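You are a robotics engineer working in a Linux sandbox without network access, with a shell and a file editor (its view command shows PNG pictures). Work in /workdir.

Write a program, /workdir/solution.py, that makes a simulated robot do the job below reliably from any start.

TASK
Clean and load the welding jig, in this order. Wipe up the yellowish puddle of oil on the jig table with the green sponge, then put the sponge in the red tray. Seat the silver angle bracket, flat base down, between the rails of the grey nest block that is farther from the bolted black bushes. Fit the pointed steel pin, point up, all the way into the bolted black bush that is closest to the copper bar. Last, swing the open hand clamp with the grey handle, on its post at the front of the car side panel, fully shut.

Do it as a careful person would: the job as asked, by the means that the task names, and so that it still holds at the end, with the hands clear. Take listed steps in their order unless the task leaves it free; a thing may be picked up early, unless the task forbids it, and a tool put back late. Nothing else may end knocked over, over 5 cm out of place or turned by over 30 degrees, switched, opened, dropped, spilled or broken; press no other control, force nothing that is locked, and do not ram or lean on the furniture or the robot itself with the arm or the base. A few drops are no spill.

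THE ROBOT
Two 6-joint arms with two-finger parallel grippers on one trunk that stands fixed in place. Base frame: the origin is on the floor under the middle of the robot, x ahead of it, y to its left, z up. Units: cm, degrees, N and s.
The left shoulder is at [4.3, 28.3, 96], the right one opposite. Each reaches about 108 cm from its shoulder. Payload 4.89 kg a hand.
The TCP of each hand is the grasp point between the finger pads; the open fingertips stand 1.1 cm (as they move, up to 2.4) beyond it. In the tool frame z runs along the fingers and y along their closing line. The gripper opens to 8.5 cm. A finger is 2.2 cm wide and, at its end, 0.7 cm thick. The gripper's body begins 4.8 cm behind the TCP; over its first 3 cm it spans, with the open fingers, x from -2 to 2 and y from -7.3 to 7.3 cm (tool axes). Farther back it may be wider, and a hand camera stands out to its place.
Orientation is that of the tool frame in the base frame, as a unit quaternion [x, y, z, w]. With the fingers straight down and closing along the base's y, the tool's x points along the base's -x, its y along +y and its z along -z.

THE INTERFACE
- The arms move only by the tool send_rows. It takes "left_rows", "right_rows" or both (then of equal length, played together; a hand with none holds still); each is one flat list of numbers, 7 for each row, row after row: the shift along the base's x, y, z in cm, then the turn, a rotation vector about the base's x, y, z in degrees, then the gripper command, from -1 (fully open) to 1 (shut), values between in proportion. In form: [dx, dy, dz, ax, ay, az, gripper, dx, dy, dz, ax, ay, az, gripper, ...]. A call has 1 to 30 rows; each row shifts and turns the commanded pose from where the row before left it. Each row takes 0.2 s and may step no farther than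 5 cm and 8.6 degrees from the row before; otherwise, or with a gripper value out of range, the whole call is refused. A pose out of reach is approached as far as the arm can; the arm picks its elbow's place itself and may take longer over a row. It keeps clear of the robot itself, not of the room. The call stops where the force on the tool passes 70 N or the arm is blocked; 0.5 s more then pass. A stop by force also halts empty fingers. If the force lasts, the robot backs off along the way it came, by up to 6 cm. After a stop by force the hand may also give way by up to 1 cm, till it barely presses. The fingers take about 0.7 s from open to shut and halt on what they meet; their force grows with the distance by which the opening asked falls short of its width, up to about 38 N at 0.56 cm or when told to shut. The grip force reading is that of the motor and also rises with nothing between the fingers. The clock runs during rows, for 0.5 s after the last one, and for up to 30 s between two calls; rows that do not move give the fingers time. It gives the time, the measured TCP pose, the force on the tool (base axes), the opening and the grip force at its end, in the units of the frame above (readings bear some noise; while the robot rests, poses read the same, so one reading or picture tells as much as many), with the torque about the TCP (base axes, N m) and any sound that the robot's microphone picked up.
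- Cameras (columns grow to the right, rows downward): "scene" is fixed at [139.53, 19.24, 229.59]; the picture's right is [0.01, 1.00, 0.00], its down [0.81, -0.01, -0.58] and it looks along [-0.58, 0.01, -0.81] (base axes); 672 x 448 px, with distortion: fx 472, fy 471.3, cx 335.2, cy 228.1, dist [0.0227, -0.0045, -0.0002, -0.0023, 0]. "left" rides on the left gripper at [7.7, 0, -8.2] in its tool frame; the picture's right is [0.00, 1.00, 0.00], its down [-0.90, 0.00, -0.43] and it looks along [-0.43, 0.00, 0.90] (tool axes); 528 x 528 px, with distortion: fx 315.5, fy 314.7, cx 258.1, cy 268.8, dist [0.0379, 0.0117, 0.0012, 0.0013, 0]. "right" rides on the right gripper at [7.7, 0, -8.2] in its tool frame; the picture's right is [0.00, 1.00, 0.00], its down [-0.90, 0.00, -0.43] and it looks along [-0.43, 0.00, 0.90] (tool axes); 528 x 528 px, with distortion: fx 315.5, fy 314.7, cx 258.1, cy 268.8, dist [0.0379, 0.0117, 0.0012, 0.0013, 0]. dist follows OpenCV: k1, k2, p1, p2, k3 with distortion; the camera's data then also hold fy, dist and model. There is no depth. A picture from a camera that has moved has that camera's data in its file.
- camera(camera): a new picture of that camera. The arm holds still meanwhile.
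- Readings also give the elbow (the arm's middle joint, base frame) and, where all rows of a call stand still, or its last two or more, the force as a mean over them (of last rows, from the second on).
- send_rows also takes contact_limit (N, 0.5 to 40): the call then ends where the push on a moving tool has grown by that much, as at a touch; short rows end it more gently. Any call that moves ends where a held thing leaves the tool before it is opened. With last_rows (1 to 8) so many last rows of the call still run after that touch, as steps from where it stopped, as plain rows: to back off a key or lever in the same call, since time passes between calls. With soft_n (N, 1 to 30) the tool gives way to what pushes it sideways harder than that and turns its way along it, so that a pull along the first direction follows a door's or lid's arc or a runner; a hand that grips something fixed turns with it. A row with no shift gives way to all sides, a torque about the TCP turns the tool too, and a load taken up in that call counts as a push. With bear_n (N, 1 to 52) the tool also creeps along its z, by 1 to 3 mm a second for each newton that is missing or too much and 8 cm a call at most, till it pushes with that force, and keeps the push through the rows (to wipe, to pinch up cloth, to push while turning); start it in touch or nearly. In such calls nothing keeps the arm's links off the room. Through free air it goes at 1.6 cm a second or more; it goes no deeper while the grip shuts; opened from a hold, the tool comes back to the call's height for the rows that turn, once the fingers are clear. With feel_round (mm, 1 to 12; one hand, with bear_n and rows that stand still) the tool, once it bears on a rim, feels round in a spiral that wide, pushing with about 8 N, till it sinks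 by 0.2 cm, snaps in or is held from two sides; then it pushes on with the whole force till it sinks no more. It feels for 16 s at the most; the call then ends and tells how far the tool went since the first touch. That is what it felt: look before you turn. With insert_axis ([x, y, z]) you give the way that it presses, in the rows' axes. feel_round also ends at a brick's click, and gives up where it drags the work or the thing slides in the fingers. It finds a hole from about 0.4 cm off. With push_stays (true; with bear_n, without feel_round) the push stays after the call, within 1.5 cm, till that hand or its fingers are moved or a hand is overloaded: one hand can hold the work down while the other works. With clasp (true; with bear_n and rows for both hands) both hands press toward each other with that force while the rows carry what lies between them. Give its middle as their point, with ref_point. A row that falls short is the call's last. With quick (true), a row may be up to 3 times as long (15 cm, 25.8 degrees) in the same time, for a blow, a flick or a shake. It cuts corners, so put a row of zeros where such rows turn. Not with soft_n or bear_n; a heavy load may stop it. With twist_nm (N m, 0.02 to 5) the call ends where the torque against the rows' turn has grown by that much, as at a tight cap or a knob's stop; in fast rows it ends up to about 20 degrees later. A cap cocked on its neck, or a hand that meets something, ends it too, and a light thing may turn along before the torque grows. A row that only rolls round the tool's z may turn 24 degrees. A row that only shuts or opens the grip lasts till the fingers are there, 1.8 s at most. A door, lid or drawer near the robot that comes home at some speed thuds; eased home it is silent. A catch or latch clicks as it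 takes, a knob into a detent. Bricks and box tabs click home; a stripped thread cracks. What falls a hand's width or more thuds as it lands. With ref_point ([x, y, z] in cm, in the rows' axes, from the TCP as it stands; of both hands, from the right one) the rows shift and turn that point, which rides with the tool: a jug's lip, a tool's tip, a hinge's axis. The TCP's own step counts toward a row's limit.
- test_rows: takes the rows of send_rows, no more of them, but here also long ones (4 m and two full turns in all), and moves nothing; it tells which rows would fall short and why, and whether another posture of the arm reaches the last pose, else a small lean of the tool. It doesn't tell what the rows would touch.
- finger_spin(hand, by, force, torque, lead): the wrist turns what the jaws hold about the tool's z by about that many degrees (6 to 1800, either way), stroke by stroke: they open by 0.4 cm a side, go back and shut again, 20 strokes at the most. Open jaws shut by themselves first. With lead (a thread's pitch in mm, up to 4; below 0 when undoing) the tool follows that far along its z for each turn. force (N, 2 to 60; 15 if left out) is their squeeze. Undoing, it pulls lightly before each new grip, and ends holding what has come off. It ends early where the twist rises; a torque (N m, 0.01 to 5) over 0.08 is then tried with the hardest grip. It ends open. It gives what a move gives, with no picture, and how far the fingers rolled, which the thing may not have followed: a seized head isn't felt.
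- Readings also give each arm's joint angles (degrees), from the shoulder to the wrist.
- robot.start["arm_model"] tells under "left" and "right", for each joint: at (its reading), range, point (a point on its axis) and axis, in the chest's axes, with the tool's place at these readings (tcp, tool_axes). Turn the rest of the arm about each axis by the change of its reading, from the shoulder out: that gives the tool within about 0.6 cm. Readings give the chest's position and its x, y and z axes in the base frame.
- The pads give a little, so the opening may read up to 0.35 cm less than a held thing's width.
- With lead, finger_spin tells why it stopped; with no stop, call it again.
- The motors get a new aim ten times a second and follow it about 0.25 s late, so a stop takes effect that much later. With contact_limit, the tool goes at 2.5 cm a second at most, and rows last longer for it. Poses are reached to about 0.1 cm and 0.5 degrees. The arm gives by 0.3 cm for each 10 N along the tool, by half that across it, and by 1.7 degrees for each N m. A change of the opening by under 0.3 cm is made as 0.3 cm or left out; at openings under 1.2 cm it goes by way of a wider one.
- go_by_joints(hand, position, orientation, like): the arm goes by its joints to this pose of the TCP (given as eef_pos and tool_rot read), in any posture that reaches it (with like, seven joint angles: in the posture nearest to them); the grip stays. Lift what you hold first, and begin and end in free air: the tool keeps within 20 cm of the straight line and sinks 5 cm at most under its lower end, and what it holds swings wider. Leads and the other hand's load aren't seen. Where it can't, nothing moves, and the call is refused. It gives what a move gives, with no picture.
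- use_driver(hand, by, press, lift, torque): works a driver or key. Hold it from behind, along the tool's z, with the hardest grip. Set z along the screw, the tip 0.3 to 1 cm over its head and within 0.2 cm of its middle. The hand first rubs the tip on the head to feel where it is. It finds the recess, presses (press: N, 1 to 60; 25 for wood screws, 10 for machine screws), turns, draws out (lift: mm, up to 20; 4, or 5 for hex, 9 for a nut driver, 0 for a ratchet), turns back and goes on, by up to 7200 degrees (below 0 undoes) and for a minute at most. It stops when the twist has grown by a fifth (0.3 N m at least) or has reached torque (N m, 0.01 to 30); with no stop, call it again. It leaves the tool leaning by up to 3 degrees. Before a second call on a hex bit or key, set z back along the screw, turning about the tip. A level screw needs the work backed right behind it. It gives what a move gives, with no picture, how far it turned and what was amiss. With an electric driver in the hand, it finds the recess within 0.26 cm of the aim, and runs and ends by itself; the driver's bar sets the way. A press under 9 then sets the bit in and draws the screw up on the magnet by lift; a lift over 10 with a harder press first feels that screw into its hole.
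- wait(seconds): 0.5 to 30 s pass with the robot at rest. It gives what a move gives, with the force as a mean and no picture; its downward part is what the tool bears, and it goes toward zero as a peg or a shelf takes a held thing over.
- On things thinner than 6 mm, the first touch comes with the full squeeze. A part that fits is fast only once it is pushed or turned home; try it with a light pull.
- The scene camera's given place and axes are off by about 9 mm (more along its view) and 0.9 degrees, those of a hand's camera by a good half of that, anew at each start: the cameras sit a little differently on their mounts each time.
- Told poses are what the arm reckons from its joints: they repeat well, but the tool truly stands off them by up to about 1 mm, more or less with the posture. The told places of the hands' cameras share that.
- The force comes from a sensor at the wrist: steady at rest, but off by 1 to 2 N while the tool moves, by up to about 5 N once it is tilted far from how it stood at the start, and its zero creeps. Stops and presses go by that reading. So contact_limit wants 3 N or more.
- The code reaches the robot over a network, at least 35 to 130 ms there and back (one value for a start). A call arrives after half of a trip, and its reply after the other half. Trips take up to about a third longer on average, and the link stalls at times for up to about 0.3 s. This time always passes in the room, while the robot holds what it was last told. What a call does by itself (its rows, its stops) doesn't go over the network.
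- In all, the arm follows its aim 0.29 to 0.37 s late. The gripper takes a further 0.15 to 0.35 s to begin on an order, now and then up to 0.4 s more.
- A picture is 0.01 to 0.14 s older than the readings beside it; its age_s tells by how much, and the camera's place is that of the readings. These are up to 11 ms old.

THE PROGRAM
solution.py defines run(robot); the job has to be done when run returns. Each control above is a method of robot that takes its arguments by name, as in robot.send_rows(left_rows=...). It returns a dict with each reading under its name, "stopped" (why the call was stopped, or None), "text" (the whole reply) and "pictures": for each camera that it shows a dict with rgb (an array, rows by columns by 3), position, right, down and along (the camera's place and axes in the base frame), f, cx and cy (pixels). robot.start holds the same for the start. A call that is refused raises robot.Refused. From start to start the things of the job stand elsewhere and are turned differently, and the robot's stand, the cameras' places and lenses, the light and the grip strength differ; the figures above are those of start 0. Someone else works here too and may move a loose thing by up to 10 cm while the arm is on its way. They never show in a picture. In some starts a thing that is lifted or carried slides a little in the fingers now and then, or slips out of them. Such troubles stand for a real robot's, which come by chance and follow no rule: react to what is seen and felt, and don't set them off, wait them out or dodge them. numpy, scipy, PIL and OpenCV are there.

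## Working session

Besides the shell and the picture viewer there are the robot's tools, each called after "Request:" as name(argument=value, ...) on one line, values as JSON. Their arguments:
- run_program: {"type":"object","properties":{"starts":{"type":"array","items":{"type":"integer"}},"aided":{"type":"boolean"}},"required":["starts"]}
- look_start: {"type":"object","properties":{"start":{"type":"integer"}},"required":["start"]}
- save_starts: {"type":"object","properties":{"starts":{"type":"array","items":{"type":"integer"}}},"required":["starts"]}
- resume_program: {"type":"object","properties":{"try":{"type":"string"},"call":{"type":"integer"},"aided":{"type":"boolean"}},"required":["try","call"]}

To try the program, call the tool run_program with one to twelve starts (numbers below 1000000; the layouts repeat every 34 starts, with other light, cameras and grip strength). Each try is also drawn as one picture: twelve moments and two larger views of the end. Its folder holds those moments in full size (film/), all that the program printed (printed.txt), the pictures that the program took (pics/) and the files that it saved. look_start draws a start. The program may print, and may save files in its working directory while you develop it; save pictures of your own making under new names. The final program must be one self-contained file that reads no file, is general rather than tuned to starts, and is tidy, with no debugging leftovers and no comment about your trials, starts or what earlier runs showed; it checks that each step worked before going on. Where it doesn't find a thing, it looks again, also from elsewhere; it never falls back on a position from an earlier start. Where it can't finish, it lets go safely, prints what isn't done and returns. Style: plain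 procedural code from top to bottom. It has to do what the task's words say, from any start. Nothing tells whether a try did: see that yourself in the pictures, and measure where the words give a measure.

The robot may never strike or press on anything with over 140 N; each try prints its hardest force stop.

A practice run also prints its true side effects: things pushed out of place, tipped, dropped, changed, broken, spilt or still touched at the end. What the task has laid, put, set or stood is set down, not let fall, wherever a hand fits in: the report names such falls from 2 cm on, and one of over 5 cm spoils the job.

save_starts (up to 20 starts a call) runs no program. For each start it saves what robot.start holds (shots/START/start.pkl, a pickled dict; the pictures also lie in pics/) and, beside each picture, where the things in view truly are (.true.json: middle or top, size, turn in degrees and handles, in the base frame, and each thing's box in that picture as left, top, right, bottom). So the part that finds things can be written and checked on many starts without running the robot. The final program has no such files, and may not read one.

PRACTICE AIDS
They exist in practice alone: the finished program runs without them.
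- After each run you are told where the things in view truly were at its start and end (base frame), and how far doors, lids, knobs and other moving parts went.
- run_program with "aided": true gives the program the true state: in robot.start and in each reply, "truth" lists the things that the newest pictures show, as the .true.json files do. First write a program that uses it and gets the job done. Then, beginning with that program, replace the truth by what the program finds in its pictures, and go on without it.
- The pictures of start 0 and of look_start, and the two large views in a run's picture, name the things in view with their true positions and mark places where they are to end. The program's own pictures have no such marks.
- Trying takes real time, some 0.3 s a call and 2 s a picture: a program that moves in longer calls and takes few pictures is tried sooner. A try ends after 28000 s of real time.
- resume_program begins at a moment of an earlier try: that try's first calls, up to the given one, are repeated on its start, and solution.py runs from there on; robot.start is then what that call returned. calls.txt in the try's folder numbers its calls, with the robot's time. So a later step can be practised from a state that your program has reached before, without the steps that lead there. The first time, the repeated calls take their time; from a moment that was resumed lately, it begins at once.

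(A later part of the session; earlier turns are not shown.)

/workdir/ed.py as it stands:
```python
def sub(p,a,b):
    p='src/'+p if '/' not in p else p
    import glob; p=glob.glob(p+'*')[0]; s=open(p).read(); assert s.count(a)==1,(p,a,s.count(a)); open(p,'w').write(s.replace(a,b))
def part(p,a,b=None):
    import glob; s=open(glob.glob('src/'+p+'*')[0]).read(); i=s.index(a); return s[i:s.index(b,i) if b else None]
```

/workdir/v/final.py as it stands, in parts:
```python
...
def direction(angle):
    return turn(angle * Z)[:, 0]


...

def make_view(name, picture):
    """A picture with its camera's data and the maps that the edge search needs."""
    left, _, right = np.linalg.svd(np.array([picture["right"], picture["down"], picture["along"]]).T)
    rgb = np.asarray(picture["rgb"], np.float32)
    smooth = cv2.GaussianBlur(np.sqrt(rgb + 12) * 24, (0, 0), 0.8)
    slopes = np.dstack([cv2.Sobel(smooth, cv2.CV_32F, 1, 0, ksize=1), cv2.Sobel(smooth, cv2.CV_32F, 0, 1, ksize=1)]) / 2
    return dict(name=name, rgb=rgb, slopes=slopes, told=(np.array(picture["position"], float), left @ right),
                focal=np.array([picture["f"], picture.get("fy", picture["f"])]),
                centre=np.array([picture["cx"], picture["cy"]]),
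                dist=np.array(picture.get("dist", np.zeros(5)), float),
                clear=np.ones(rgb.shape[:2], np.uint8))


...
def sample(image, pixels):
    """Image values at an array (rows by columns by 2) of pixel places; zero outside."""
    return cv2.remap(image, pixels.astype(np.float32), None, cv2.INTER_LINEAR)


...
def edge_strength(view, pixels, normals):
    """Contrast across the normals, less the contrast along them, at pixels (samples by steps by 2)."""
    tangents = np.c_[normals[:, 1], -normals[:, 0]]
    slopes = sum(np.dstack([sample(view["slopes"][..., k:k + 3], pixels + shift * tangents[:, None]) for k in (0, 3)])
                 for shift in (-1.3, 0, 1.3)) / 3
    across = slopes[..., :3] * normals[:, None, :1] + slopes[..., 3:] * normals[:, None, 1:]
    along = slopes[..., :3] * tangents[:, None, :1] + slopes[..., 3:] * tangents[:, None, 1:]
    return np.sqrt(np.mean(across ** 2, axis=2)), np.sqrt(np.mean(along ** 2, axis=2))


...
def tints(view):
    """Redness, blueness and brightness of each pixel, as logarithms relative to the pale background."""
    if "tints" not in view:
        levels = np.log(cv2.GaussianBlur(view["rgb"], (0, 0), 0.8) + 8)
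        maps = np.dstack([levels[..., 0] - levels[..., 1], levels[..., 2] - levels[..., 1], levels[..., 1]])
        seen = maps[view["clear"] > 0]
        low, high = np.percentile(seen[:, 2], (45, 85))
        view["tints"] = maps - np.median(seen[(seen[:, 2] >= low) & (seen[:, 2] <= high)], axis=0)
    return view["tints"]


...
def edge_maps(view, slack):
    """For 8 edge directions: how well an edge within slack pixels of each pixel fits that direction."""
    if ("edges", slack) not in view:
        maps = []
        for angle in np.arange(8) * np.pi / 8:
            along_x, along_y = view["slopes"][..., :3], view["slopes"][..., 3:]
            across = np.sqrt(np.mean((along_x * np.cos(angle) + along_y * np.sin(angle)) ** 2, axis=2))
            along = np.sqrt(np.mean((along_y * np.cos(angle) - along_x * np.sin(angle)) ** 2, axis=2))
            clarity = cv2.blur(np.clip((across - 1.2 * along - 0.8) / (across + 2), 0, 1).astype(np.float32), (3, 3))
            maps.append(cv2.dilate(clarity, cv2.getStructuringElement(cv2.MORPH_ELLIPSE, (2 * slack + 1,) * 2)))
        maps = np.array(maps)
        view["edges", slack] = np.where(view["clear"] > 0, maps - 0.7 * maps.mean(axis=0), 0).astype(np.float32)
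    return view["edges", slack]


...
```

Request:
run_program(starts=[3400,3405,3412,3415,3419,3424,3427,3428,3429,3430,3432,3433])

```text
start 3400: the program ran to its end; ended at 314 s after 159 calls; force stops 0; side effects: none; picture: runs/037_start3400/film.png
truly, at the start (base frame, cm): scouring sponge middle [53.7, -5.7, 72.6]; shim tray middle [29.0, 33.2, 72.5], turned -45.0 degrees; gusset bracket middle [64.3, 4.9, 72.8], turned -45.0 degrees; left bracket nest top [57.3, 27.6, 74.0], turned -45.0 degrees; locating pin middle [72.8, -6.4, 75.0], turned -45.0 degrees; left pin bush top [95.5, -13.4, 71.0], turned -45.0 degrees; front middle hand clamp middle [45.2, 55.1, 125.0], turned to 75.0 degrees (shut 0.0, open 75.0)
truly, at the end (base frame, cm): scouring sponge middle [29.0, 33.1, 73.0]; shim tray middle [29.0, 33.2, 72.5], turned -45.0 degrees; gusset bracket middle [57.3, 27.6, 75.8], turned -45.0 degrees; left bracket nest top [57.3, 27.6, 74.0], turned -45.0 degrees; locating pin middle [95.5, -13.4, 75.0], turned -45.0 degrees; left pin bush top [95.5, -13.4, 71.0], turned -45.0 degrees; front middle hand clamp middle [50.4, 60.3, 119.5], turned to -0.0 degrees (shut 0.0, open 75.0)
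truly, parts that move: front middle hand clamp turns from 0 (shut) to 75 (open) degrees: 75 at the start, -0 to 75 on the way, -0 at the end; front left hand clamp turns from 0 (shut) to 75 (open) degrees: -0 at the start, -0 to -0 on the way, -0 at the end
The job is done.

start 3405: the program ran to its end; ended at 319 s after 168 calls; force stops 0; side effects: none; picture: runs/037_start3405/film.png
truly, at the start (base frame, cm): scouring sponge middle [53.7, -12.7, 72.6]; shim tray middle [29.0, 26.2, 72.5], turned -45.0 degrees; gusset bracket middle [64.3, -2.1, 72.8], turned -45.0 degrees; left bracket nest top [57.3, 20.5, 74.0], turned -45.0 degrees; locating pin middle [72.8, -13.4, 75.0], turned -45.0 degrees; left pin bush top [95.5, -20.5, 71.0], turned -45.0 degrees; front middle hand clamp middle [45.2, 48.1, 125.0], turned to 75.0 degrees (shut 0.0, open 75.0)
truly, at the end (base frame, cm): scouring sponge middle [29.1, 26.0, 73.0]; shim tray middle [29.0, 26.2, 72.5], turned -45.0 degrees; gusset bracket middle [57.2, 20.5, 75.8], turned -45.0 degrees; left bracket nest top [57.3, 20.5, 74.0], turned -45.0 degrees; locating pin middle [95.5, -20.5, 75.0], turned -46.0 degrees; left pin bush top [95.5, -20.5, 71.0], turned -45.0 degrees; front middle hand clamp middle [50.4, 53.2, 119.5], turned to -0.0 degrees (shut 0.0, open 75.0)
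truly, parts that move: front middle hand clamp turns from 0 (shut) to 75 (open) degrees: 75 at the start, -0 to 75 on the way, -0 at the end; front left hand clamp turns from 0 (shut) to 75 (open) degrees: -0 at the start, -0 to -0 on the way, -0 at the end
The job is done.

start 3412: the program ran to its end; ended at 440 s after 244 calls; force stops 0; side effects: none; picture: runs/037_start3412/film.png
truly, at the start (base frame, cm): scouring sponge middle [53.7, -12.7, 72.6]; shim tray middle [29.0, 26.2, 72.5], turned -45.0 degrees; gusset bracket middle [64.3, -2.1, 72.8], turned -45.0 degrees; left bracket nest top [57.3, 20.5, 74.0], turned -45.0 degrees; locating pin middle [72.8, -13.4, 75.0], turned -45.0 degrees; left pin bush top [95.5, -20.5, 71.0], turned -45.0 degrees; front middle hand clamp middle [45.2, 48.1, 125.0], turned to 75.0 degrees (shut 0.0, open 75.0)
truly, at the end (base frame, cm): scouring sponge middle [29.1, 26.2, 73.0]; shim tray middle [29.0, 26.2, 72.5], turned -45.0 degrees; gusset bracket middle [57.2, 20.6, 75.8], turned -45.0 degrees; left bracket nest top [57.3, 20.5, 74.0], turned -45.0 degrees; locating pin middle [95.5, -20.5, 75.0], turned -45.0 degrees; left pin bush top [95.5, -20.5, 71.0], turned -45.0 degrees; front middle hand clamp middle [50.4, 53.2, 119.5], turned to -0.0 degrees (shut 0.0, open 75.0)
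truly, parts that move: front middle hand clamp turns from 0 (shut) to 75 (open) degrees: 75 at the start, -0 to 75 on the way, -0 at the end; front left hand clamp turns from 0 (shut) to 75 (open) degrees: -0 at the start, -0 to -0 on the way, -0 at the end
The job is done.

start 3415: the simulator could not run this start; take another

start 3419: the program ran to its end; ended at 303 s after 154 calls; force stops 0; side effects: none; picture: runs/037_start3419/film.png
truly, at the start (base frame, cm): scouring sponge middle [53.7, -12.7, 72.6]; shim tray middle [29.0, 26.2, 72.5], turned -45.0 degrees; gusset bracket middle [64.3, -2.1, 72.8], turned -45.0 degrees; left bracket nest top [57.3, 20.5, 74.0], turned -45.0 degrees; locating pin middle [72.8, -13.4, 75.0], turned -45.0 degrees; left pin bush top [95.5, -20.5, 71.0], turned -45.0 degrees; front middle hand clamp middle [45.2, 48.1, 125.0], turned to 75.0 degrees (shut 0.0, open 75.0)
truly, at the end (base frame, cm): scouring sponge middle [29.1, 26.1, 73.0]; shim tray middle [29.0, 26.2, 72.5], turned -45.0 degrees; gusset bracket middle [57.3, 20.5, 75.8], turned -45.0 degrees; left bracket nest top [57.3, 20.5, 74.0], turned -45.0 degrees; locating pin middle [95.5, -20.5, 75.0], turned -45.0 degrees; left pin bush top [95.5, -20.5, 71.0], turned -45.0 degrees; front middle hand clamp middle [50.4, 53.2, 119.5], turned to -0.0 degrees (shut 0.0, open 75.0)
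truly, parts that move: front middle hand clamp turns from 0 (shut) to 75 (open) degrees: 75 at the start, -0 to 75 on the way, -0 at the end; front left hand clamp turns from 0 (shut) to 75 (open) degrees: -0 at the start, -0 to -0 on the way, -0 at the end
The job is done.

start 3424: the simulator could not run this start; take another

start 3427: the simulator could not run this start; take another

start 3428: the program ran to its end; ended at 304 s after 158 calls; force stops 0; side effects: none; picture: runs/037_start3428/film.png
truly, at the start (base frame, cm): scouring sponge middle [34.0, -57.0, 72.6]; shim tray middle [44.0, -12.0, 72.5], turned -90.0 degrees; gusset bracket middle [49.0, -57.0, 72.8], turned -90.0 degrees; left bracket nest top [60.0, -36.0, 74.0], turned -90.0 degrees; locating pin middle [47.0, -71.0, 75.0], turned -90.0 degrees; left pin bush top [58.0, -92.0, 71.0], turned -90.0 degrees; front middle hand clamp middle [71.0, -8.0, 125.0], turned to 75.0 degrees (shut 0.0, open 75.0); front left hand clamp middle [78.4, 29.7, 119.4], turned to -0.0 degrees (shut 0.0, open 75.0)
truly, at the end (base frame, cm): scouring sponge middle [44.0, -12.1, 73.0]; shim tray middle [44.0, -12.0, 72.5], turned -90.0 degrees; gusset bracket middle [60.0, -36.0, 75.8], turned -90.0 degrees; left bracket nest top [60.0, -36.0, 74.0], turned -90.0 degrees; locating pin middle [58.0, -92.0, 75.0], turned -90.0 degrees; left pin bush top [58.0, -92.0, 71.0], turned -90.0 degrees; front middle hand clamp middle [78.3, -8.0, 119.5], turned to -0.0 degrees (shut 0.0, open 75.0); front left hand clamp middle [78.4, 29.7, 119.4], turned to -0.0 degrees (shut 0.0, open 75.0)
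truly, parts that move: front middle hand clamp turns from 0 (shut) to 75 (open) degrees: 75 at the start, -0 to 75 on the way, -0 at the end; front left hand clamp turns from 0 (shut) to 75 (open) degrees: -0 at the start, -0 to -0 on the way, -0 at the end
The job is done.

start 3429: the program ran to its end; ended at 401 s after 205 calls; force stops 0; side effects: none; picture: runs/037_start3429/film.png
truly, at the start (base frame, cm): scouring sponge middle [60.8, -5.7, 72.6]; shim tray middle [36.1, 33.2, 72.5], turned -45.0 degrees; gusset bracket middle [71.4, 4.9, 72.8], turned -45.0 degrees; left bracket nest top [64.3, 27.6, 74.0], turned -45.0 degrees; locating pin middle [79.9, -6.4, 75.0], turned -45.0 degrees; left pin bush top [102.5, -13.4, 71.0], turned -45.0 degrees; front middle hand clamp middle [52.3, 55.1, 125.0], turned to 75.0 degrees (shut 0.0, open 75.0)
truly, at the end (base frame, cm): scouring sponge middle [36.3, 33.1, 73.0]; shim tray middle [36.1, 33.2, 72.5], turned -45.0 degrees; gusset bracket middle [64.3, 27.6, 75.8], turned -45.0 degrees; left bracket nest top [64.3, 27.6, 74.0], turned -45.0 degrees; locating pin middle [102.5, -13.4, 75.0], turned -76.0 degrees; left pin bush top [102.5, -13.4, 71.0], turned -45.0 degrees; front middle hand clamp middle [57.5, 60.3, 119.5], turned to -0.0 degrees (shut 0.0, open 75.0)
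truly, parts that move: front middle hand clamp turns from 0 (shut) to 75 (open) degrees: 75 at the start, -0 to 75 on the way, -0 at the end; front left hand clamp turns from 0 (shut) to 75 (open) degrees: -0 at the start, -0 to -0 on the way, -0 at the end
The job is done.

start 3430: the program ran to its end; ended at 459 s after 259 calls; force stops 0; side effects: none; picture: runs/037_start3430/film.png
truly, at the start (base frame, cm): scouring sponge middle [34.0, -57.0, 72.6]; shim tray middle [44.0, -12.0, 72.5], turned -90.0 degrees; gusset bracket middle [49.0, -57.0, 72.8], turned -90.0 degrees; left bracket nest top [60.0, -36.0, 74.0], turned -90.0 degrees; locating pin middle [47.0, -71.0, 75.0], turned -90.0 degrees; left pin bush top [58.0, -92.0, 71.0], turned -90.0 degrees; front middle hand clamp middle [71.0, -8.0, 125.0], turned to 75.0 degrees (shut 0.0, open 75.0); front left hand clamp middle [78.4, 29.7, 119.4], turned to -0.0 degrees (shut 0.0, open 75.0)
truly, at the end (base frame, cm): scouring sponge middle [44.1, -12.1, 73.0]; shim tray middle [44.0, -12.0, 72.5], turned -90.0 degrees; gusset bracket middle [60.0, -36.0, 75.8], turned -90.0 degrees; left bracket nest top [60.0, -36.0, 74.0], turned -90.0 degrees; locating pin middle [57.9, -92.0, 75.0], turned -90.0 degrees; left pin bush top [58.0, -92.0, 71.0], turned -90.0 degrees; front middle hand clamp middle [78.3, -8.0, 119.5], turned to -0.0 degrees (shut 0.0, open 75.0); front left hand clamp middle [78.4, 29.7, 119.4], turned to -0.0 degrees (shut 0.0, open 75.0)
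truly, parts that move: front middle hand clamp turns from 0 (shut) to 75 (open) degrees: 75 at the start, -0 to 75 on the way, -0 at the end; front left hand clamp turns from 0 (shut) to 75 (open) degrees: -0 at the start, -0 to -0 on the way, -0 at the end
The job is done.

start 3432: the program did not end by itself; ended at 57 s after 37 calls; force stops 0; side effects: pad is still touched; pad was laid on the spill, not wiped over it; picture: runs/037_start3432/film.png
truly, at the start (base frame, cm): scouring sponge middle [64.4, -9.2, 72.6]; shim tray middle [39.6, 29.7, 72.5], turned -45.0 degrees; gusset bracket middle [75.0, 1.4, 72.8], turned -45.0 degrees; left bracket nest top [67.9, 24.1, 74.0], turned -45.0 degrees; locating pin middle [83.4, -9.9, 75.0], turned -45.0 degrees; left pin bush top [106.1, -16.9, 71.0], turned -45.0 degrees; front middle hand clamp middle [55.8, 51.6, 125.0], turned to 75.0 degrees (shut 0.0, open 75.0)
truly, at the end (base frame, cm): scouring sponge middle [64.4, -9.1, 72.6]; shim tray middle [39.6, 29.7, 72.5], turned -45.0 degrees; gusset bracket middle [75.0, 1.4, 72.8], turned -45.0 degrees; left bracket nest top [67.9, 24.1, 74.0], turned -45.0 degrees; locating pin middle [83.4, -9.9, 75.0], turned -45.0 degrees; left pin bush top [106.1, -16.9, 71.0], turned -45.0 degrees; front middle hand clamp middle [55.8, 51.6, 125.0], turned to 75.0 degrees (shut 0.0, open 75.0)
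truly, parts that move: front middle hand clamp turns from 0 (shut) to 75 (open) degrees: 75 at the start, 75 to 75 on the way, 75 at the end

start 3433: the simulator could not run this start; take another
```

```bash
cd /workdir; ls -d runs/037*; for d in runs/037_start3432 runs/037_start3415 runs/037_start3433; do echo == $d; ls $d; cat $d/printed.txt; tail -12 $d/calls.txt; done; free -m; df -h /workdir /tmp | cat; du -sh runs; cat /sys/fs/cgroup/memory.max /sys/fs/cgroup/memory.peak /sys/fs/cgroup/memory.events 2>/dev/null; nproc
```

```text
runs/037_start3400
runs/037_start3405
runs/037_start3412
runs/037_start3415
runs/037_start3419
runs/037_start3424
runs/037_start3427
runs/037_start3428
runs/037_start3429
runs/037_start3430
runs/037_start3432
runs/037_start3433
== runs/037_start3432
calls.txt
film
film.png
pics
printed.txt
solution.py
26 46.6 s send_rows
27 46.6 s camera
28 46.8 s test_rows
29 49.9 s send_rows
30 50.9 s send_rows
31 51.0 s camera
32 52.2 s send_rows
33 53.1 s send_rows
34 55.4 s send_rows
35 55.5 s camera
36 57.1 s send_rows
37 57.4 s test_rows
== runs/037_start3415
pics
printed.txt
solution.py
== runs/037_start3433
pics
printed.txt
solution.py
               total        used        free      shared  buff/cache   available
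Mem:            3984         351        3656          13         201        3632
Swap:              0           0           0
Filesystem      Size  Used Avail Use% Mounted on
/dev/vda        252G  4.0G   78G   5% /
/dev/vda        252G  4.0G   78G   5% /
2.5G	runs
2tail: cannot open 'runs/037_start3415/calls.txt' for reading: No such file or directory
tail: cannot open 'runs/037_start3433/calls.txt' for reading: No such file or directory
```

```bash
cd /workdir && ls runs/036_start165/pics | head -12; python3 - <<'EOF'
s=open('replay.py').read()
s=s.replace("def withpics(i,r):\n    r=dict(r); r['pictures']={k:dict(p,rgb=cv2.imread(f'{d}/pics/{i:03d}_{k}.png')","P={k:iter(sorted(glob.glob(f'{d}/pics/*_{k}.png'))) for k in('left','right','scene')}\ndef withpics(i,r):\n    r=dict(r); r['pictures']={k:dict(p,rgb=cv2.imread(next(P[k]))")
open('replay.py','w').write(s)
EOF
python3 replay.py solution.py runs/036_start165
```

```text
000_left.json
000_left.png
000_right.json
000_right.png
000_scene.json
000_scene.png
003_right.json
003_right.png
007_right.json
007_right.png
010_right.json
010_right.png
after import 96
1 test_rows rss 160 peak 160 cpu 0.1
4 test_rows rss 180 peak 179 cpu 0.0
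10 test_rows rss 205 peak 205 cpu 0.0
16 test_rows rss 224 peak 224 cpu 0.0
22 test_rows rss 321 peak 321 cpu 2.4
25 test_rows rss 380 peak 380 cpu 13.7
DIVERGED 37 test_rows send_rows
```

```bash
cd /workdir && grep -n '"rgb"\|"slopes"\|"edges"\|edge_maps' src/*.py | cut -c1-150; cat > e1.py <<'EOF'
from ed import *
sub('20',part('20','    rgb = np.asarray(picture["rgb"], np.float32)','                focal='),'''    rgb = np.asarray(picture["rgb"], np.uint8)
    smooth = cv2.GaussianBlur(np.sqrt(rgb + np.float32(12)) * 24, (0, 0), 0.8)
    slopes = [np.int16(np.round(cv2.Sobel(smooth, cv2.CV_32F, *order, ksize=1) / 2 / SLOPE_UNIT))
              for order in ((1, 0), (0, 1))]
    return dict(name=name, rgb=rgb, slopes=slopes, told=(np.array(picture["position"], float), left @ right),
''')
sub('20','def make_view(name, picture):','SLOPE_UNIT = np.float32(1 / 128)  # The maps of a picture are kept as small integers, to spare memory.\n\n\ndef make_view(name, picture):')
sub('20',part('20','    slopes = sum(np.dstack([sample(view["slopes"]','    return np.sqrt(np.mean(across'),'''    along_x, along_y = [sum(SLOPE_UNIT * sample(slope, pixels + shift * tangents[:, None])
                            for shift in (-1.3, 0, 1.3)) / 3 for slope in view["slopes"]]
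    across = along_x * normals[:, None, :1] + along_y * normals[:, None, 1:]
    along = along_x * tangents[:, None, :1] + along_y * tangents[:, None, 1:]
''')
sub('21','cv2.GaussianBlur(view["rgb"], (0, 0), 0.8)','cv2.GaussianBlur(np.float32(view["rgb"]), (0, 0), 0.8)')
sub('22',part('22','    """For 8 edge directions','    return view["edges", slack]'),'''    """For 8 edge directions: how well, in per cent, an edge within slack pixels of each pixel fits that direction."""
    if ("edges", slack) not in view:
        along_x, along_y = [SLOPE_UNIT * slope for slope in view["slopes"]]
        maps = np.zeros((8, *view["clear"].shape), np.float32)
        for k, (cos, sin, _) in enumerate(np.float32([direction(22.5 * k) for k in range(8)])):
            across = np.sqrt(np.mean((along_x * cos + along_y * sin) ** 2, axis=2))
            along = np.sqrt(np.mean((along_y * cos - along_x * sin) ** 2, axis=2))
            clarity = cv2.blur(np.clip((across - 1.2 * along - 0.8) / (across + 2), 0, 1), (3, 3))
            maps[k] = 100 * cv2.dilate(clarity, cv2.getStructuringElement(cv2.MORPH_ELLIPSE, (2 * slack + 1,) * 2))
        maps -= 0.7 * maps.mean(axis=0)
        view["edges", slack] = np.int8(maps.round(out=maps)) * (view["clear"] > 0)
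''')
EOF
python3 e1.py && python3 final.py v/final.py && python3 replay.py v/final.py runs/036_start165; grep -n "scan(" src/*.py
```

```text
src/20_vision.py:7:    rgb = np.asarray(picture["rgb"], np.float32)
src/20_vision.py:99:    slopes = sum(np.dstack([sample(view["slopes"][..., k:k + 3], pixels + shift * tangents[:, None]) for k in (0, 3)])
src/21_colour.py:8:        levels = np.log(cv2.GaussianBlur(view["rgb"], (0, 0), 0.8) + 8)
src/22_scan.py:5:def edge_maps(view, slack):
src/22_scan.py:7:    if ("edges", slack) not in view:
src/22_scan.py:10:            along_x, along_y = view["slopes"][..., :3], view["slopes"][..., 3:]
src/22_scan.py:16:        view["edges", slack] = np.where(view["clear"] > 0, maps - 0.7 * maps.mean(axis=0), 0).astype(np.float32)
src/22_scan.py:17:    return view["edges", slack]
src/22_scan.py:32:        maps = edge_maps(view, slack)
lines 1926 long []
after import 96
1 test_rows rss 139 peak 139 cpu 0.1
13 test_rows rss 158 peak 158 cpu 0.0
22 test_rows rss 219 peak 219 cpu 1.7
25 test_rows rss 240 peak 240 cpu 10.4
DIVERGED 37 test_rows send_rows
src/22_scan.py:20:def scan(model, pose, views, shifts, step):
src/22_scan.py:49:        scores = scan(model, guess, views, shifts, step)
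```

Request:
run_program(starts=[3415,3424,3427,3432,3433,3436,3441,3455,3460,3462,3463,3466])

```text
start 3415: the program ran to its end; ended at 231 s after 163 calls; force stops 0; side effects: none; picture: runs/038_start3415/film.png
truly, at the start (base frame, cm): scouring sponge middle [57.3, -9.2, 72.6]; shim tray middle [32.5, 29.7, 72.5], turned -45.0 degrees; gusset bracket middle [67.9, 1.4, 72.8], turned -45.0 degrees; left bracket nest top [60.8, 24.0, 74.0], turned -45.0 degrees; locating pin middle [76.4, -9.9, 75.0], turned -45.0 degrees; left pin bush top [99.0, -17.0, 71.0], turned -45.0 degrees; front middle hand clamp middle [48.8, 51.6, 125.0], turned to 75.0 degrees (shut 0.0, open 75.0)
truly, at the end (base frame, cm): scouring sponge middle [32.6, 29.7, 73.0]; shim tray middle [32.5, 29.7, 72.5], turned -45.0 degrees; gusset bracket middle [60.8, 24.1, 75.8], turned -45.0 degrees; left bracket nest top [60.8, 24.0, 74.0], turned -45.0 degrees; locating pin middle [99.0, -16.9, 75.0], turned -45.0 degrees; left pin bush top [99.0, -17.0, 71.0], turned -45.0 degrees; front middle hand clamp middle [53.9, 56.7, 119.5], turned to -0.0 degrees (shut 0.0, open 75.0)
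truly, parts that move: front middle hand clamp turns from 0 (shut) to 75 (open) degrees: 75 at the start, -0 to 75 on the way, -0 at the end; front left hand clamp turns from 0 (shut) to 75 (open) degrees: -0 at the start, -0 to -0 on the way, -0 at the end
The job is done.
ok cpu 19 MB 266

start 3424: the program ran to its end; ended at 259 s after 191 calls; force stops 0; side effects: none; picture: runs/038_start3424/film.png
truly, at the start (base frame, cm): scouring sponge middle [57.3, -2.1, 72.6]; shim tray middle [32.5, 36.8, 72.5], turned -45.0 degrees; gusset bracket middle [67.9, 8.5, 72.8], turned -45.0 degrees; left bracket nest top [60.8, 31.1, 74.0], turned -45.0 degrees; locating pin middle [76.4, -2.8, 75.0], turned -45.0 degrees; left pin bush top [99.0, -9.9, 71.0], turned -45.0 degrees; front middle hand clamp middle [48.8, 58.7, 125.0], turned to 75.0 degrees (shut 0.0, open 75.0)
truly, at the end (base frame, cm): scouring sponge middle [32.8, 36.8, 73.0]; shim tray middle [32.5, 36.8, 72.5], turned -45.0 degrees; gusset bracket middle [60.8, 31.2, 75.8], turned -45.0 degrees; left bracket nest top [60.8, 31.1, 74.0], turned -45.0 degrees; locating pin middle [99.0, -10.0, 75.0], turned -45.0 degrees; left pin bush top [99.0, -9.9, 71.0], turned -45.0 degrees; front middle hand clamp middle [53.9, 63.8, 119.5], turned to -0.0 degrees (shut 0.0, open 75.0)
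truly, parts that move: front middle hand clamp turns from 0 (shut) to 75 (open) degrees: 75 at the start, -0 to 75 on the way, -0 at the end; front left hand clamp turns from 0 (shut) to 75 (open) degrees: -0 at the start, -0 to -0 on the way, -0 at the end
The job is done.
ok cpu 20 MB 244

start 3427: the program ran to its end; ended at 234 s after 162 calls; force stops 0; side effects: none; picture: runs/038_start3427/film.png
truly, at the start (base frame, cm): scouring sponge middle [53.7, -12.7, 72.6]; shim tray middle [29.0, 26.2, 72.5], turned -45.0 degrees; gusset bracket middle [64.3, -2.1, 72.8], turned -45.0 degrees; left bracket nest top [57.3, 20.5, 74.0], turned -45.0 degrees; locating pin middle [72.8, -13.4, 75.0], turned -45.0 degrees; left pin bush top [95.5, -20.5, 71.0], turned -45.0 degrees; front middle hand clamp middle [45.2, 48.1, 125.0], turned to 75.0 degrees (shut 0.0, open 75.0)
truly, at the end (base frame, cm): scouring sponge middle [29.1, 26.2, 73.0]; shim tray middle [29.0, 26.2, 72.5], turned -45.0 degrees; gusset bracket middle [57.2, 20.5, 75.8], turned -45.0 degrees; left bracket nest top [57.3, 20.5, 74.0], turned -45.0 degrees; locating pin middle [95.4, -20.4, 75.0], turned -45.0 degrees; left pin bush top [95.5, -20.5, 71.0], turned -45.0 degrees; front middle hand clamp middle [50.4, 53.2, 119.5], turned to -0.0 degrees (shut 0.0, open 75.0)
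truly, parts that move: front middle hand clamp turns from 0 (shut) to 75 (open) degrees: 75 at the start, -0 to 75 on the way, -0 at the end; front left hand clamp turns from 0 (shut) to 75 (open) degrees: -0 at the start, -0 to -0 on the way, -0 at the end
The job is done.
ok cpu 20 MB 268

start 3432: the program ran to its end; ended at 249 s after 159 calls; force stops 0; side effects: none; picture: runs/038_start3432/film.png
truly, at the start (base frame, cm): scouring sponge middle [64.4, -9.2, 72.6]; shim tray middle [39.6, 29.7, 72.5], turned -45.0 degrees; gusset bracket middle [75.0, 1.4, 72.8], turned -45.0 degrees; left bracket nest top [67.9, 24.1, 74.0], turned -45.0 degrees; locating pin middle [83.4, -9.9, 75.0], turned -45.0 degrees; left pin bush top [106.1, -16.9, 71.0], turned -45.0 degrees; front middle hand clamp middle [55.8, 51.6, 125.0], turned to 75.0 degrees (shut 0.0, open 75.0)
truly, at the end (base frame, cm): scouring sponge middle [39.6, 29.8, 73.0]; shim tray middle [39.6, 29.7, 72.5], turned -45.0 degrees; gusset bracket middle [68.0, 24.0, 75.8], turned -45.0 degrees; left bracket nest top [67.9, 24.1, 74.0], turned -45.0 degrees; locating pin middle [106.0, -17.0, 75.0], turned 15.0 degrees; left pin bush top [106.1, -16.9, 71.0], turned -45.0 degrees; front middle hand clamp middle [61.0, 56.8, 119.5], turned to -0.0 degrees (shut 0.0, open 75.0)
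truly, parts that move: front middle hand clamp turns from 0 (shut) to 75 (open) degrees: 75 at the start, -0 to 75 on the way, -0 at the end; front left hand clamp turns from 0 (shut) to 75 (open) degrees: -0 at the start, -0 to -0 on the way, -0 at the end
The job is done.
ok cpu 37 MB 246

start 3433: the program ran to its end; ended at 265 s after 164 calls; force stops 0; side effects: none; picture: runs/038_start3433/film.png
truly, at the start (base frame, cm): scouring sponge middle [64.4, -9.2, 72.6]; shim tray middle [39.6, 29.7, 72.5], turned -45.0 degrees; gusset bracket middle [75.0, 1.4, 72.8], turned -45.0 degrees; left bracket nest top [67.9, 24.1, 74.0], turned -45.0 degrees; locating pin middle [83.4, -9.9, 75.0], turned -45.0 degrees; left pin bush top [106.1, -16.9, 71.0], turned -45.0 degrees; front middle hand clamp middle [55.8, 51.6, 125.0], turned to 75.0 degrees (shut 0.0, open 75.0)
truly, at the end (base frame, cm): scouring sponge middle [39.6, 29.8, 73.0]; shim tray middle [39.6, 29.7, 72.5], turned -45.0 degrees; gusset bracket middle [67.9, 24.0, 75.8], turned -45.0 degrees; left bracket nest top [67.9, 24.1, 74.0], turned -45.0 degrees; locating pin middle [106.0, -17.0, 75.0], turned 15.0 degrees; left pin bush top [106.1, -16.9, 71.0], turned -45.0 degrees; front middle hand clamp middle [61.0, 56.8, 119.5], turned to -0.0 degrees (shut 0.0, open 75.0)
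truly, parts that move: front middle hand clamp turns from 0 (shut) to 75 (open) degrees: 75 at the start, -0 to 75 on the way, -0 at the end; front left hand clamp turns from 0 (shut) to 75 (open) degrees: -0 at the start, -0 to -0 on the way, -0 at the end
The job is done.
ok cpu 41 MB 243

start 3436: the program ran to its end; ended at 238 s after 162 calls; force stops 0; side effects: none; picture: runs/038_start3436/film.png
truly, at the start (base frame, cm): scouring sponge middle [53.7, -12.7, 72.6]; shim tray middle [29.0, 26.2, 72.5], turned -45.0 degrees; gusset bracket middle [64.3, -2.1, 72.8], turned -45.0 degrees; left bracket nest top [57.3, 20.5, 74.0], turned -45.0 degrees; locating pin middle [72.8, -13.4, 75.0], turned -45.0 degrees; left pin bush top [95.5, -20.5, 71.0], turned -45.0 degrees; front middle hand clamp middle [45.2, 48.1, 125.0], turned to 75.0 degrees (shut 0.0, open 75.0)
truly, at the end (base frame, cm): scouring sponge middle [29.1, 26.4, 73.0]; shim tray middle [29.0, 26.2, 72.5], turned -45.0 degrees; gusset bracket middle [57.3, 20.5, 75.8], turned -45.0 degrees; left bracket nest top [57.3, 20.5, 74.0], turned -45.0 degrees; locating pin middle [95.5, -20.4, 75.0], turned -45.0 degrees; left pin bush top [95.5, -20.5, 71.0], turned -45.0 degrees; front middle hand clamp middle [50.4, 53.2, 119.5], turned to -0.0 degrees (shut 0.0, open 75.0)
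truly, parts that move: front middle hand clamp turns from 0 (shut) to 75 (open) degrees: 75 at the start, -0 to 75 on the way, -0 at the end; front left hand clamp turns from 0 (shut) to 75 (open) degrees: -0 at the start, -0 to -0 on the way, -0 at the end
The job is done.
ok cpu 27 MB 266

start 3441: the program ran to its end; ended at 238 s after 165 calls; force stops 0; side effects: none; picture: runs/038_start3441/film.png
truly, at the start (base frame, cm): scouring sponge middle [53.7, -12.7, 72.6]; shim tray middle [29.0, 26.2, 72.5], turned -45.0 degrees; gusset bracket middle [64.3, -2.1, 72.8], turned -45.0 degrees; left bracket nest top [57.3, 20.5, 74.0], turned -45.0 degrees; locating pin middle [72.8, -13.4, 75.0], turned -45.0 degrees; left pin bush top [95.5, -20.5, 71.0], turned -45.0 degrees; front middle hand clamp middle [45.2, 48.1, 125.0], turned to 75.0 degrees (shut 0.0, open 75.0)
truly, at the end (base frame, cm): scouring sponge middle [29.2, 26.2, 73.0]; shim tray middle [29.0, 26.2, 72.5], turned -45.0 degrees; gusset bracket middle [57.3, 20.5, 75.8], turned -45.0 degrees; left bracket nest top [57.3, 20.5, 74.0], turned -45.0 degrees; locating pin middle [95.5, -20.4, 75.0], turned -45.0 degrees; left pin bush top [95.5, -20.5, 71.0], turned -45.0 degrees; front middle hand clamp middle [50.4, 53.2, 119.5], turned to -0.0 degrees (shut 0.0, open 75.0)
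truly, parts that move: front middle hand clamp turns from 0 (shut) to 75 (open) degrees: 75 at the start, -0 to 75 on the way, -0 at the end; front left hand clamp turns from 0 (shut) to 75 (open) degrees: -0 at the start, -0 to -0 on the way, -0 at the end
The job is done.
ok cpu 19 MB 253

start 3455: the program ran to its end; ended at 274 s after 198 calls; force stops 0; side effects: none; picture: runs/038_start3455/film.png
truly, at the start (base frame, cm): scouring sponge middle [57.3, -9.2, 72.6]; shim tray middle [32.5, 29.7, 72.5], turned -45.0 degrees; gusset bracket middle [67.9, 1.4, 72.8], turned -45.0 degrees; left bracket nest top [60.8, 24.0, 74.0], turned -45.0 degrees; locating pin middle [76.4, -9.9, 75.0], turned -45.0 degrees; left pin bush top [99.0, -17.0, 71.0], turned -45.0 degrees; front middle hand clamp middle [48.8, 51.6, 125.0], turned to 75.0 degrees (shut 0.0, open 75.0)
truly, at the end (base frame, cm): scouring sponge middle [32.7, 29.7, 73.0]; shim tray middle [32.5, 29.7, 72.5], turned -45.0 degrees; gusset bracket middle [60.9, 24.1, 75.8], turned -45.0 degrees; left bracket nest top [60.8, 24.0, 74.0], turned -45.0 degrees; locating pin middle [99.0, -16.9, 75.0], turned -45.0 degrees; left pin bush top [99.0, -17.0, 71.0], turned -45.0 degrees; front middle hand clamp middle [53.9, 56.7, 119.5], turned to -0.0 degrees (shut 0.0, open 75.0)
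truly, parts that move: front middle hand clamp turns from 0 (shut) to 75 (open) degrees: 75 at the start, -0 to 75 on the way, -0 at the end; front left hand clamp turns from 0 (shut) to 75 (open) degrees: -0 at the start, -0 to -0 on the way, -0 at the end
The job is done.
ok cpu 26 MB 241

start 3460: the program ran to its end; ended at 258 s after 177 calls; force stops 0; side effects: none; picture: runs/038_start3460/film.png
truly, at the start (base frame, cm): scouring sponge middle [53.7, -5.7, 72.6]; shim tray middle [29.0, 33.2, 72.5], turned -45.0 degrees; gusset bracket middle [64.3, 4.9, 72.8], turned -45.0 degrees; left bracket nest top [57.3, 27.6, 74.0], turned -45.0 degrees; locating pin middle [72.8, -6.4, 75.0], turned -45.0 degrees; left pin bush top [95.5, -13.4, 71.0], turned -45.0 degrees; front middle hand clamp middle [45.2, 55.1, 125.0], turned to 75.0 degrees (shut 0.0, open 75.0)
truly, at the end (base frame, cm): scouring sponge middle [29.1, 33.2, 73.0]; shim tray middle [29.0, 33.2, 72.5], turned -45.0 degrees; gusset bracket middle [57.3, 27.6, 75.8], turned -45.0 degrees; left bracket nest top [57.3, 27.6, 74.0], turned -45.0 degrees; locating pin middle [95.5, -13.5, 75.0], turned -45.0 degrees; left pin bush top [95.5, -13.4, 71.0], turned -45.0 degrees; front middle hand clamp middle [50.4, 60.3, 119.5], turned to -0.0 degrees (shut 0.0, open 75.0)
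truly, parts that move: front middle hand clamp turns from 0 (shut) to 75 (open) degrees: 75 at the start, -0 to 75 on the way, -0 at the end; front left hand clamp turns from 0 (shut) to 75 (open) degrees: -0 at the start, -0 to -0 on the way, -0 at the end
The job is done.
ok cpu 33 MB 243

start 3462: the program ran to its end; ended at 357 s after 304 calls; force stops 0; side effects: none; picture: runs/038_start3462/film.png
truly, at the start (base frame, cm): scouring sponge middle [34.0, -57.0, 72.6]; shim tray middle [44.0, -12.0, 72.5], turned -90.0 degrees; gusset bracket middle [49.0, -57.0, 72.8], turned -90.0 degrees; left bracket nest top [60.0, -36.0, 74.0], turned -90.0 degrees; locating pin middle [47.0, -71.0, 75.0], turned -90.0 degrees; left pin bush top [58.0, -92.0, 71.0], turned -90.0 degrees; front middle hand clamp middle [71.0, -8.0, 125.0], turned to 75.0 degrees (shut 0.0, open 75.0); front left hand clamp middle [78.4, 29.7, 119.4], turned to -0.0 degrees (shut 0.0, open 75.0)
truly, at the end (base frame, cm): scouring sponge middle [43.9, -11.8, 73.0]; shim tray middle [44.0, -12.0, 72.5], turned -90.0 degrees; gusset bracket middle [40.2, -52.0, 72.8], turned 90.0 degrees; left bracket nest top [60.0, -36.0, 74.0], turned -90.0 degrees; locating pin middle [47.0, -71.0, 75.0], turned -90.0 degrees; left pin bush top [58.0, -92.0, 71.0], turned -90.0 degrees; front middle hand clamp middle [71.0, -8.0, 125.0], turned to 75.0 degrees (shut 0.0, open 75.0); front left hand clamp middle [78.4, 29.7, 119.4], turned to -0.0 degrees (shut 0.0, open 75.0)
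truly, parts that move: front middle hand clamp turns from 0 (shut) to 75 (open) degrees: 75 at the start, 75 to 75 on the way, 75 at the end; front left hand clamp turns from 0 (shut) to 75 (open) degrees: -0 at the start, -0 to -0 on the way, -0 at the end
Trying again: the right hand did not arrive: out of reach.
Stopped: the right hand did not arrive: out of reach. Not done: seat the bracket, fit the pin, shut the clamp.
ok cpu 31 MB 239

start 3463: the program ran to its end; ended at 339 s after 226 calls; force stops 0; side effects: none; picture: runs/038_start3463/film.png
truly, at the start (base frame, cm): scouring sponge middle [60.8, -5.7, 72.6]; shim tray middle [36.1, 33.2, 72.5], turned -45.0 degrees; gusset bracket middle [71.4, 4.9, 72.8], turned -45.0 degrees; left bracket nest top [64.3, 27.6, 74.0], turned -45.0 degrees; locating pin middle [79.9, -6.4, 75.0], turned -45.0 degrees; left pin bush top [102.5, -13.4, 71.0], turned -45.0 degrees; front middle hand clamp middle [52.3, 55.1, 125.0], turned to 75.0 degrees (shut 0.0, open 75.0)
truly, at the end (base frame, cm): scouring sponge middle [36.2, 33.2, 73.0]; shim tray middle [36.1, 33.2, 72.5], turned -45.0 degrees; gusset bracket middle [64.3, 27.5, 75.8], turned -45.0 degrees; left bracket nest top [64.3, 27.6, 74.0], turned -45.0 degrees; locating pin middle [102.6, -13.5, 75.0], turned -135.0 degrees; left pin bush top [102.5, -13.4, 71.0], turned -45.0 degrees; front middle hand clamp middle [57.5, 60.3, 119.5], turned to -0.0 degrees (shut 0.0, open 75.0)
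truly, parts that move: front middle hand clamp turns from 0 (shut) to 75 (open) degrees: 75 at the start, -0 to 75 on the way, -0 at the end; front left hand clamp turns from 0 (shut) to 75 (open) degrees: -0 at the start, -0 to -0 on the way, -0 at the end
The job is done.
ok cpu 44 MB 242

start 3466: the program ran to its end; ended at 279 s after 165 calls; force stops 0; side effects: none; picture: runs/038_start3466/film.png
truly, at the start (base frame, cm): scouring sponge middle [64.3, -9.2, 72.6]; shim tray middle [39.6, 29.7, 72.5], turned -45.0 degrees; gusset bracket middle [75.0, 1.4, 72.8], turned -45.0 degrees; left bracket nest top [67.9, 24.0, 74.0], turned -45.0 degrees; locating pin middle [83.4, -9.9, 75.0], turned -45.0 degrees; left pin bush top [106.1, -17.0, 71.0], turned -45.0 degrees; front middle hand clamp middle [55.8, 51.6, 125.0], turned to 75.0 degrees (shut 0.0, open 75.0)
truly, at the end (base frame, cm): scouring sponge middle [39.8, 29.7, 73.0]; shim tray middle [39.6, 29.7, 72.5], turned -45.0 degrees; gusset bracket middle [67.9, 24.1, 75.8], turned -45.0 degrees; left bracket nest top [67.9, 24.0, 74.0], turned -45.0 degrees; locating pin middle [106.0, -17.0, 75.0], turned -78.0 degrees; left pin bush top [106.1, -17.0, 71.0], turned -45.0 degrees; front middle hand clamp middle [61.0, 56.7, 119.5], turned to -0.0 degrees (shut 0.0, open 75.0)
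truly, parts that move: front middle hand clamp turns from 0 (shut) to 75 (open) degrees: 75 at the start, -0 to 75 on the way, -0 at the end; front left hand clamp turns from 0 (shut) to 75 (open) degrees: -0 at the start, -0 to -0 on the way, -0 at the end
The job is done.
ok cpu 40 MB 266
```

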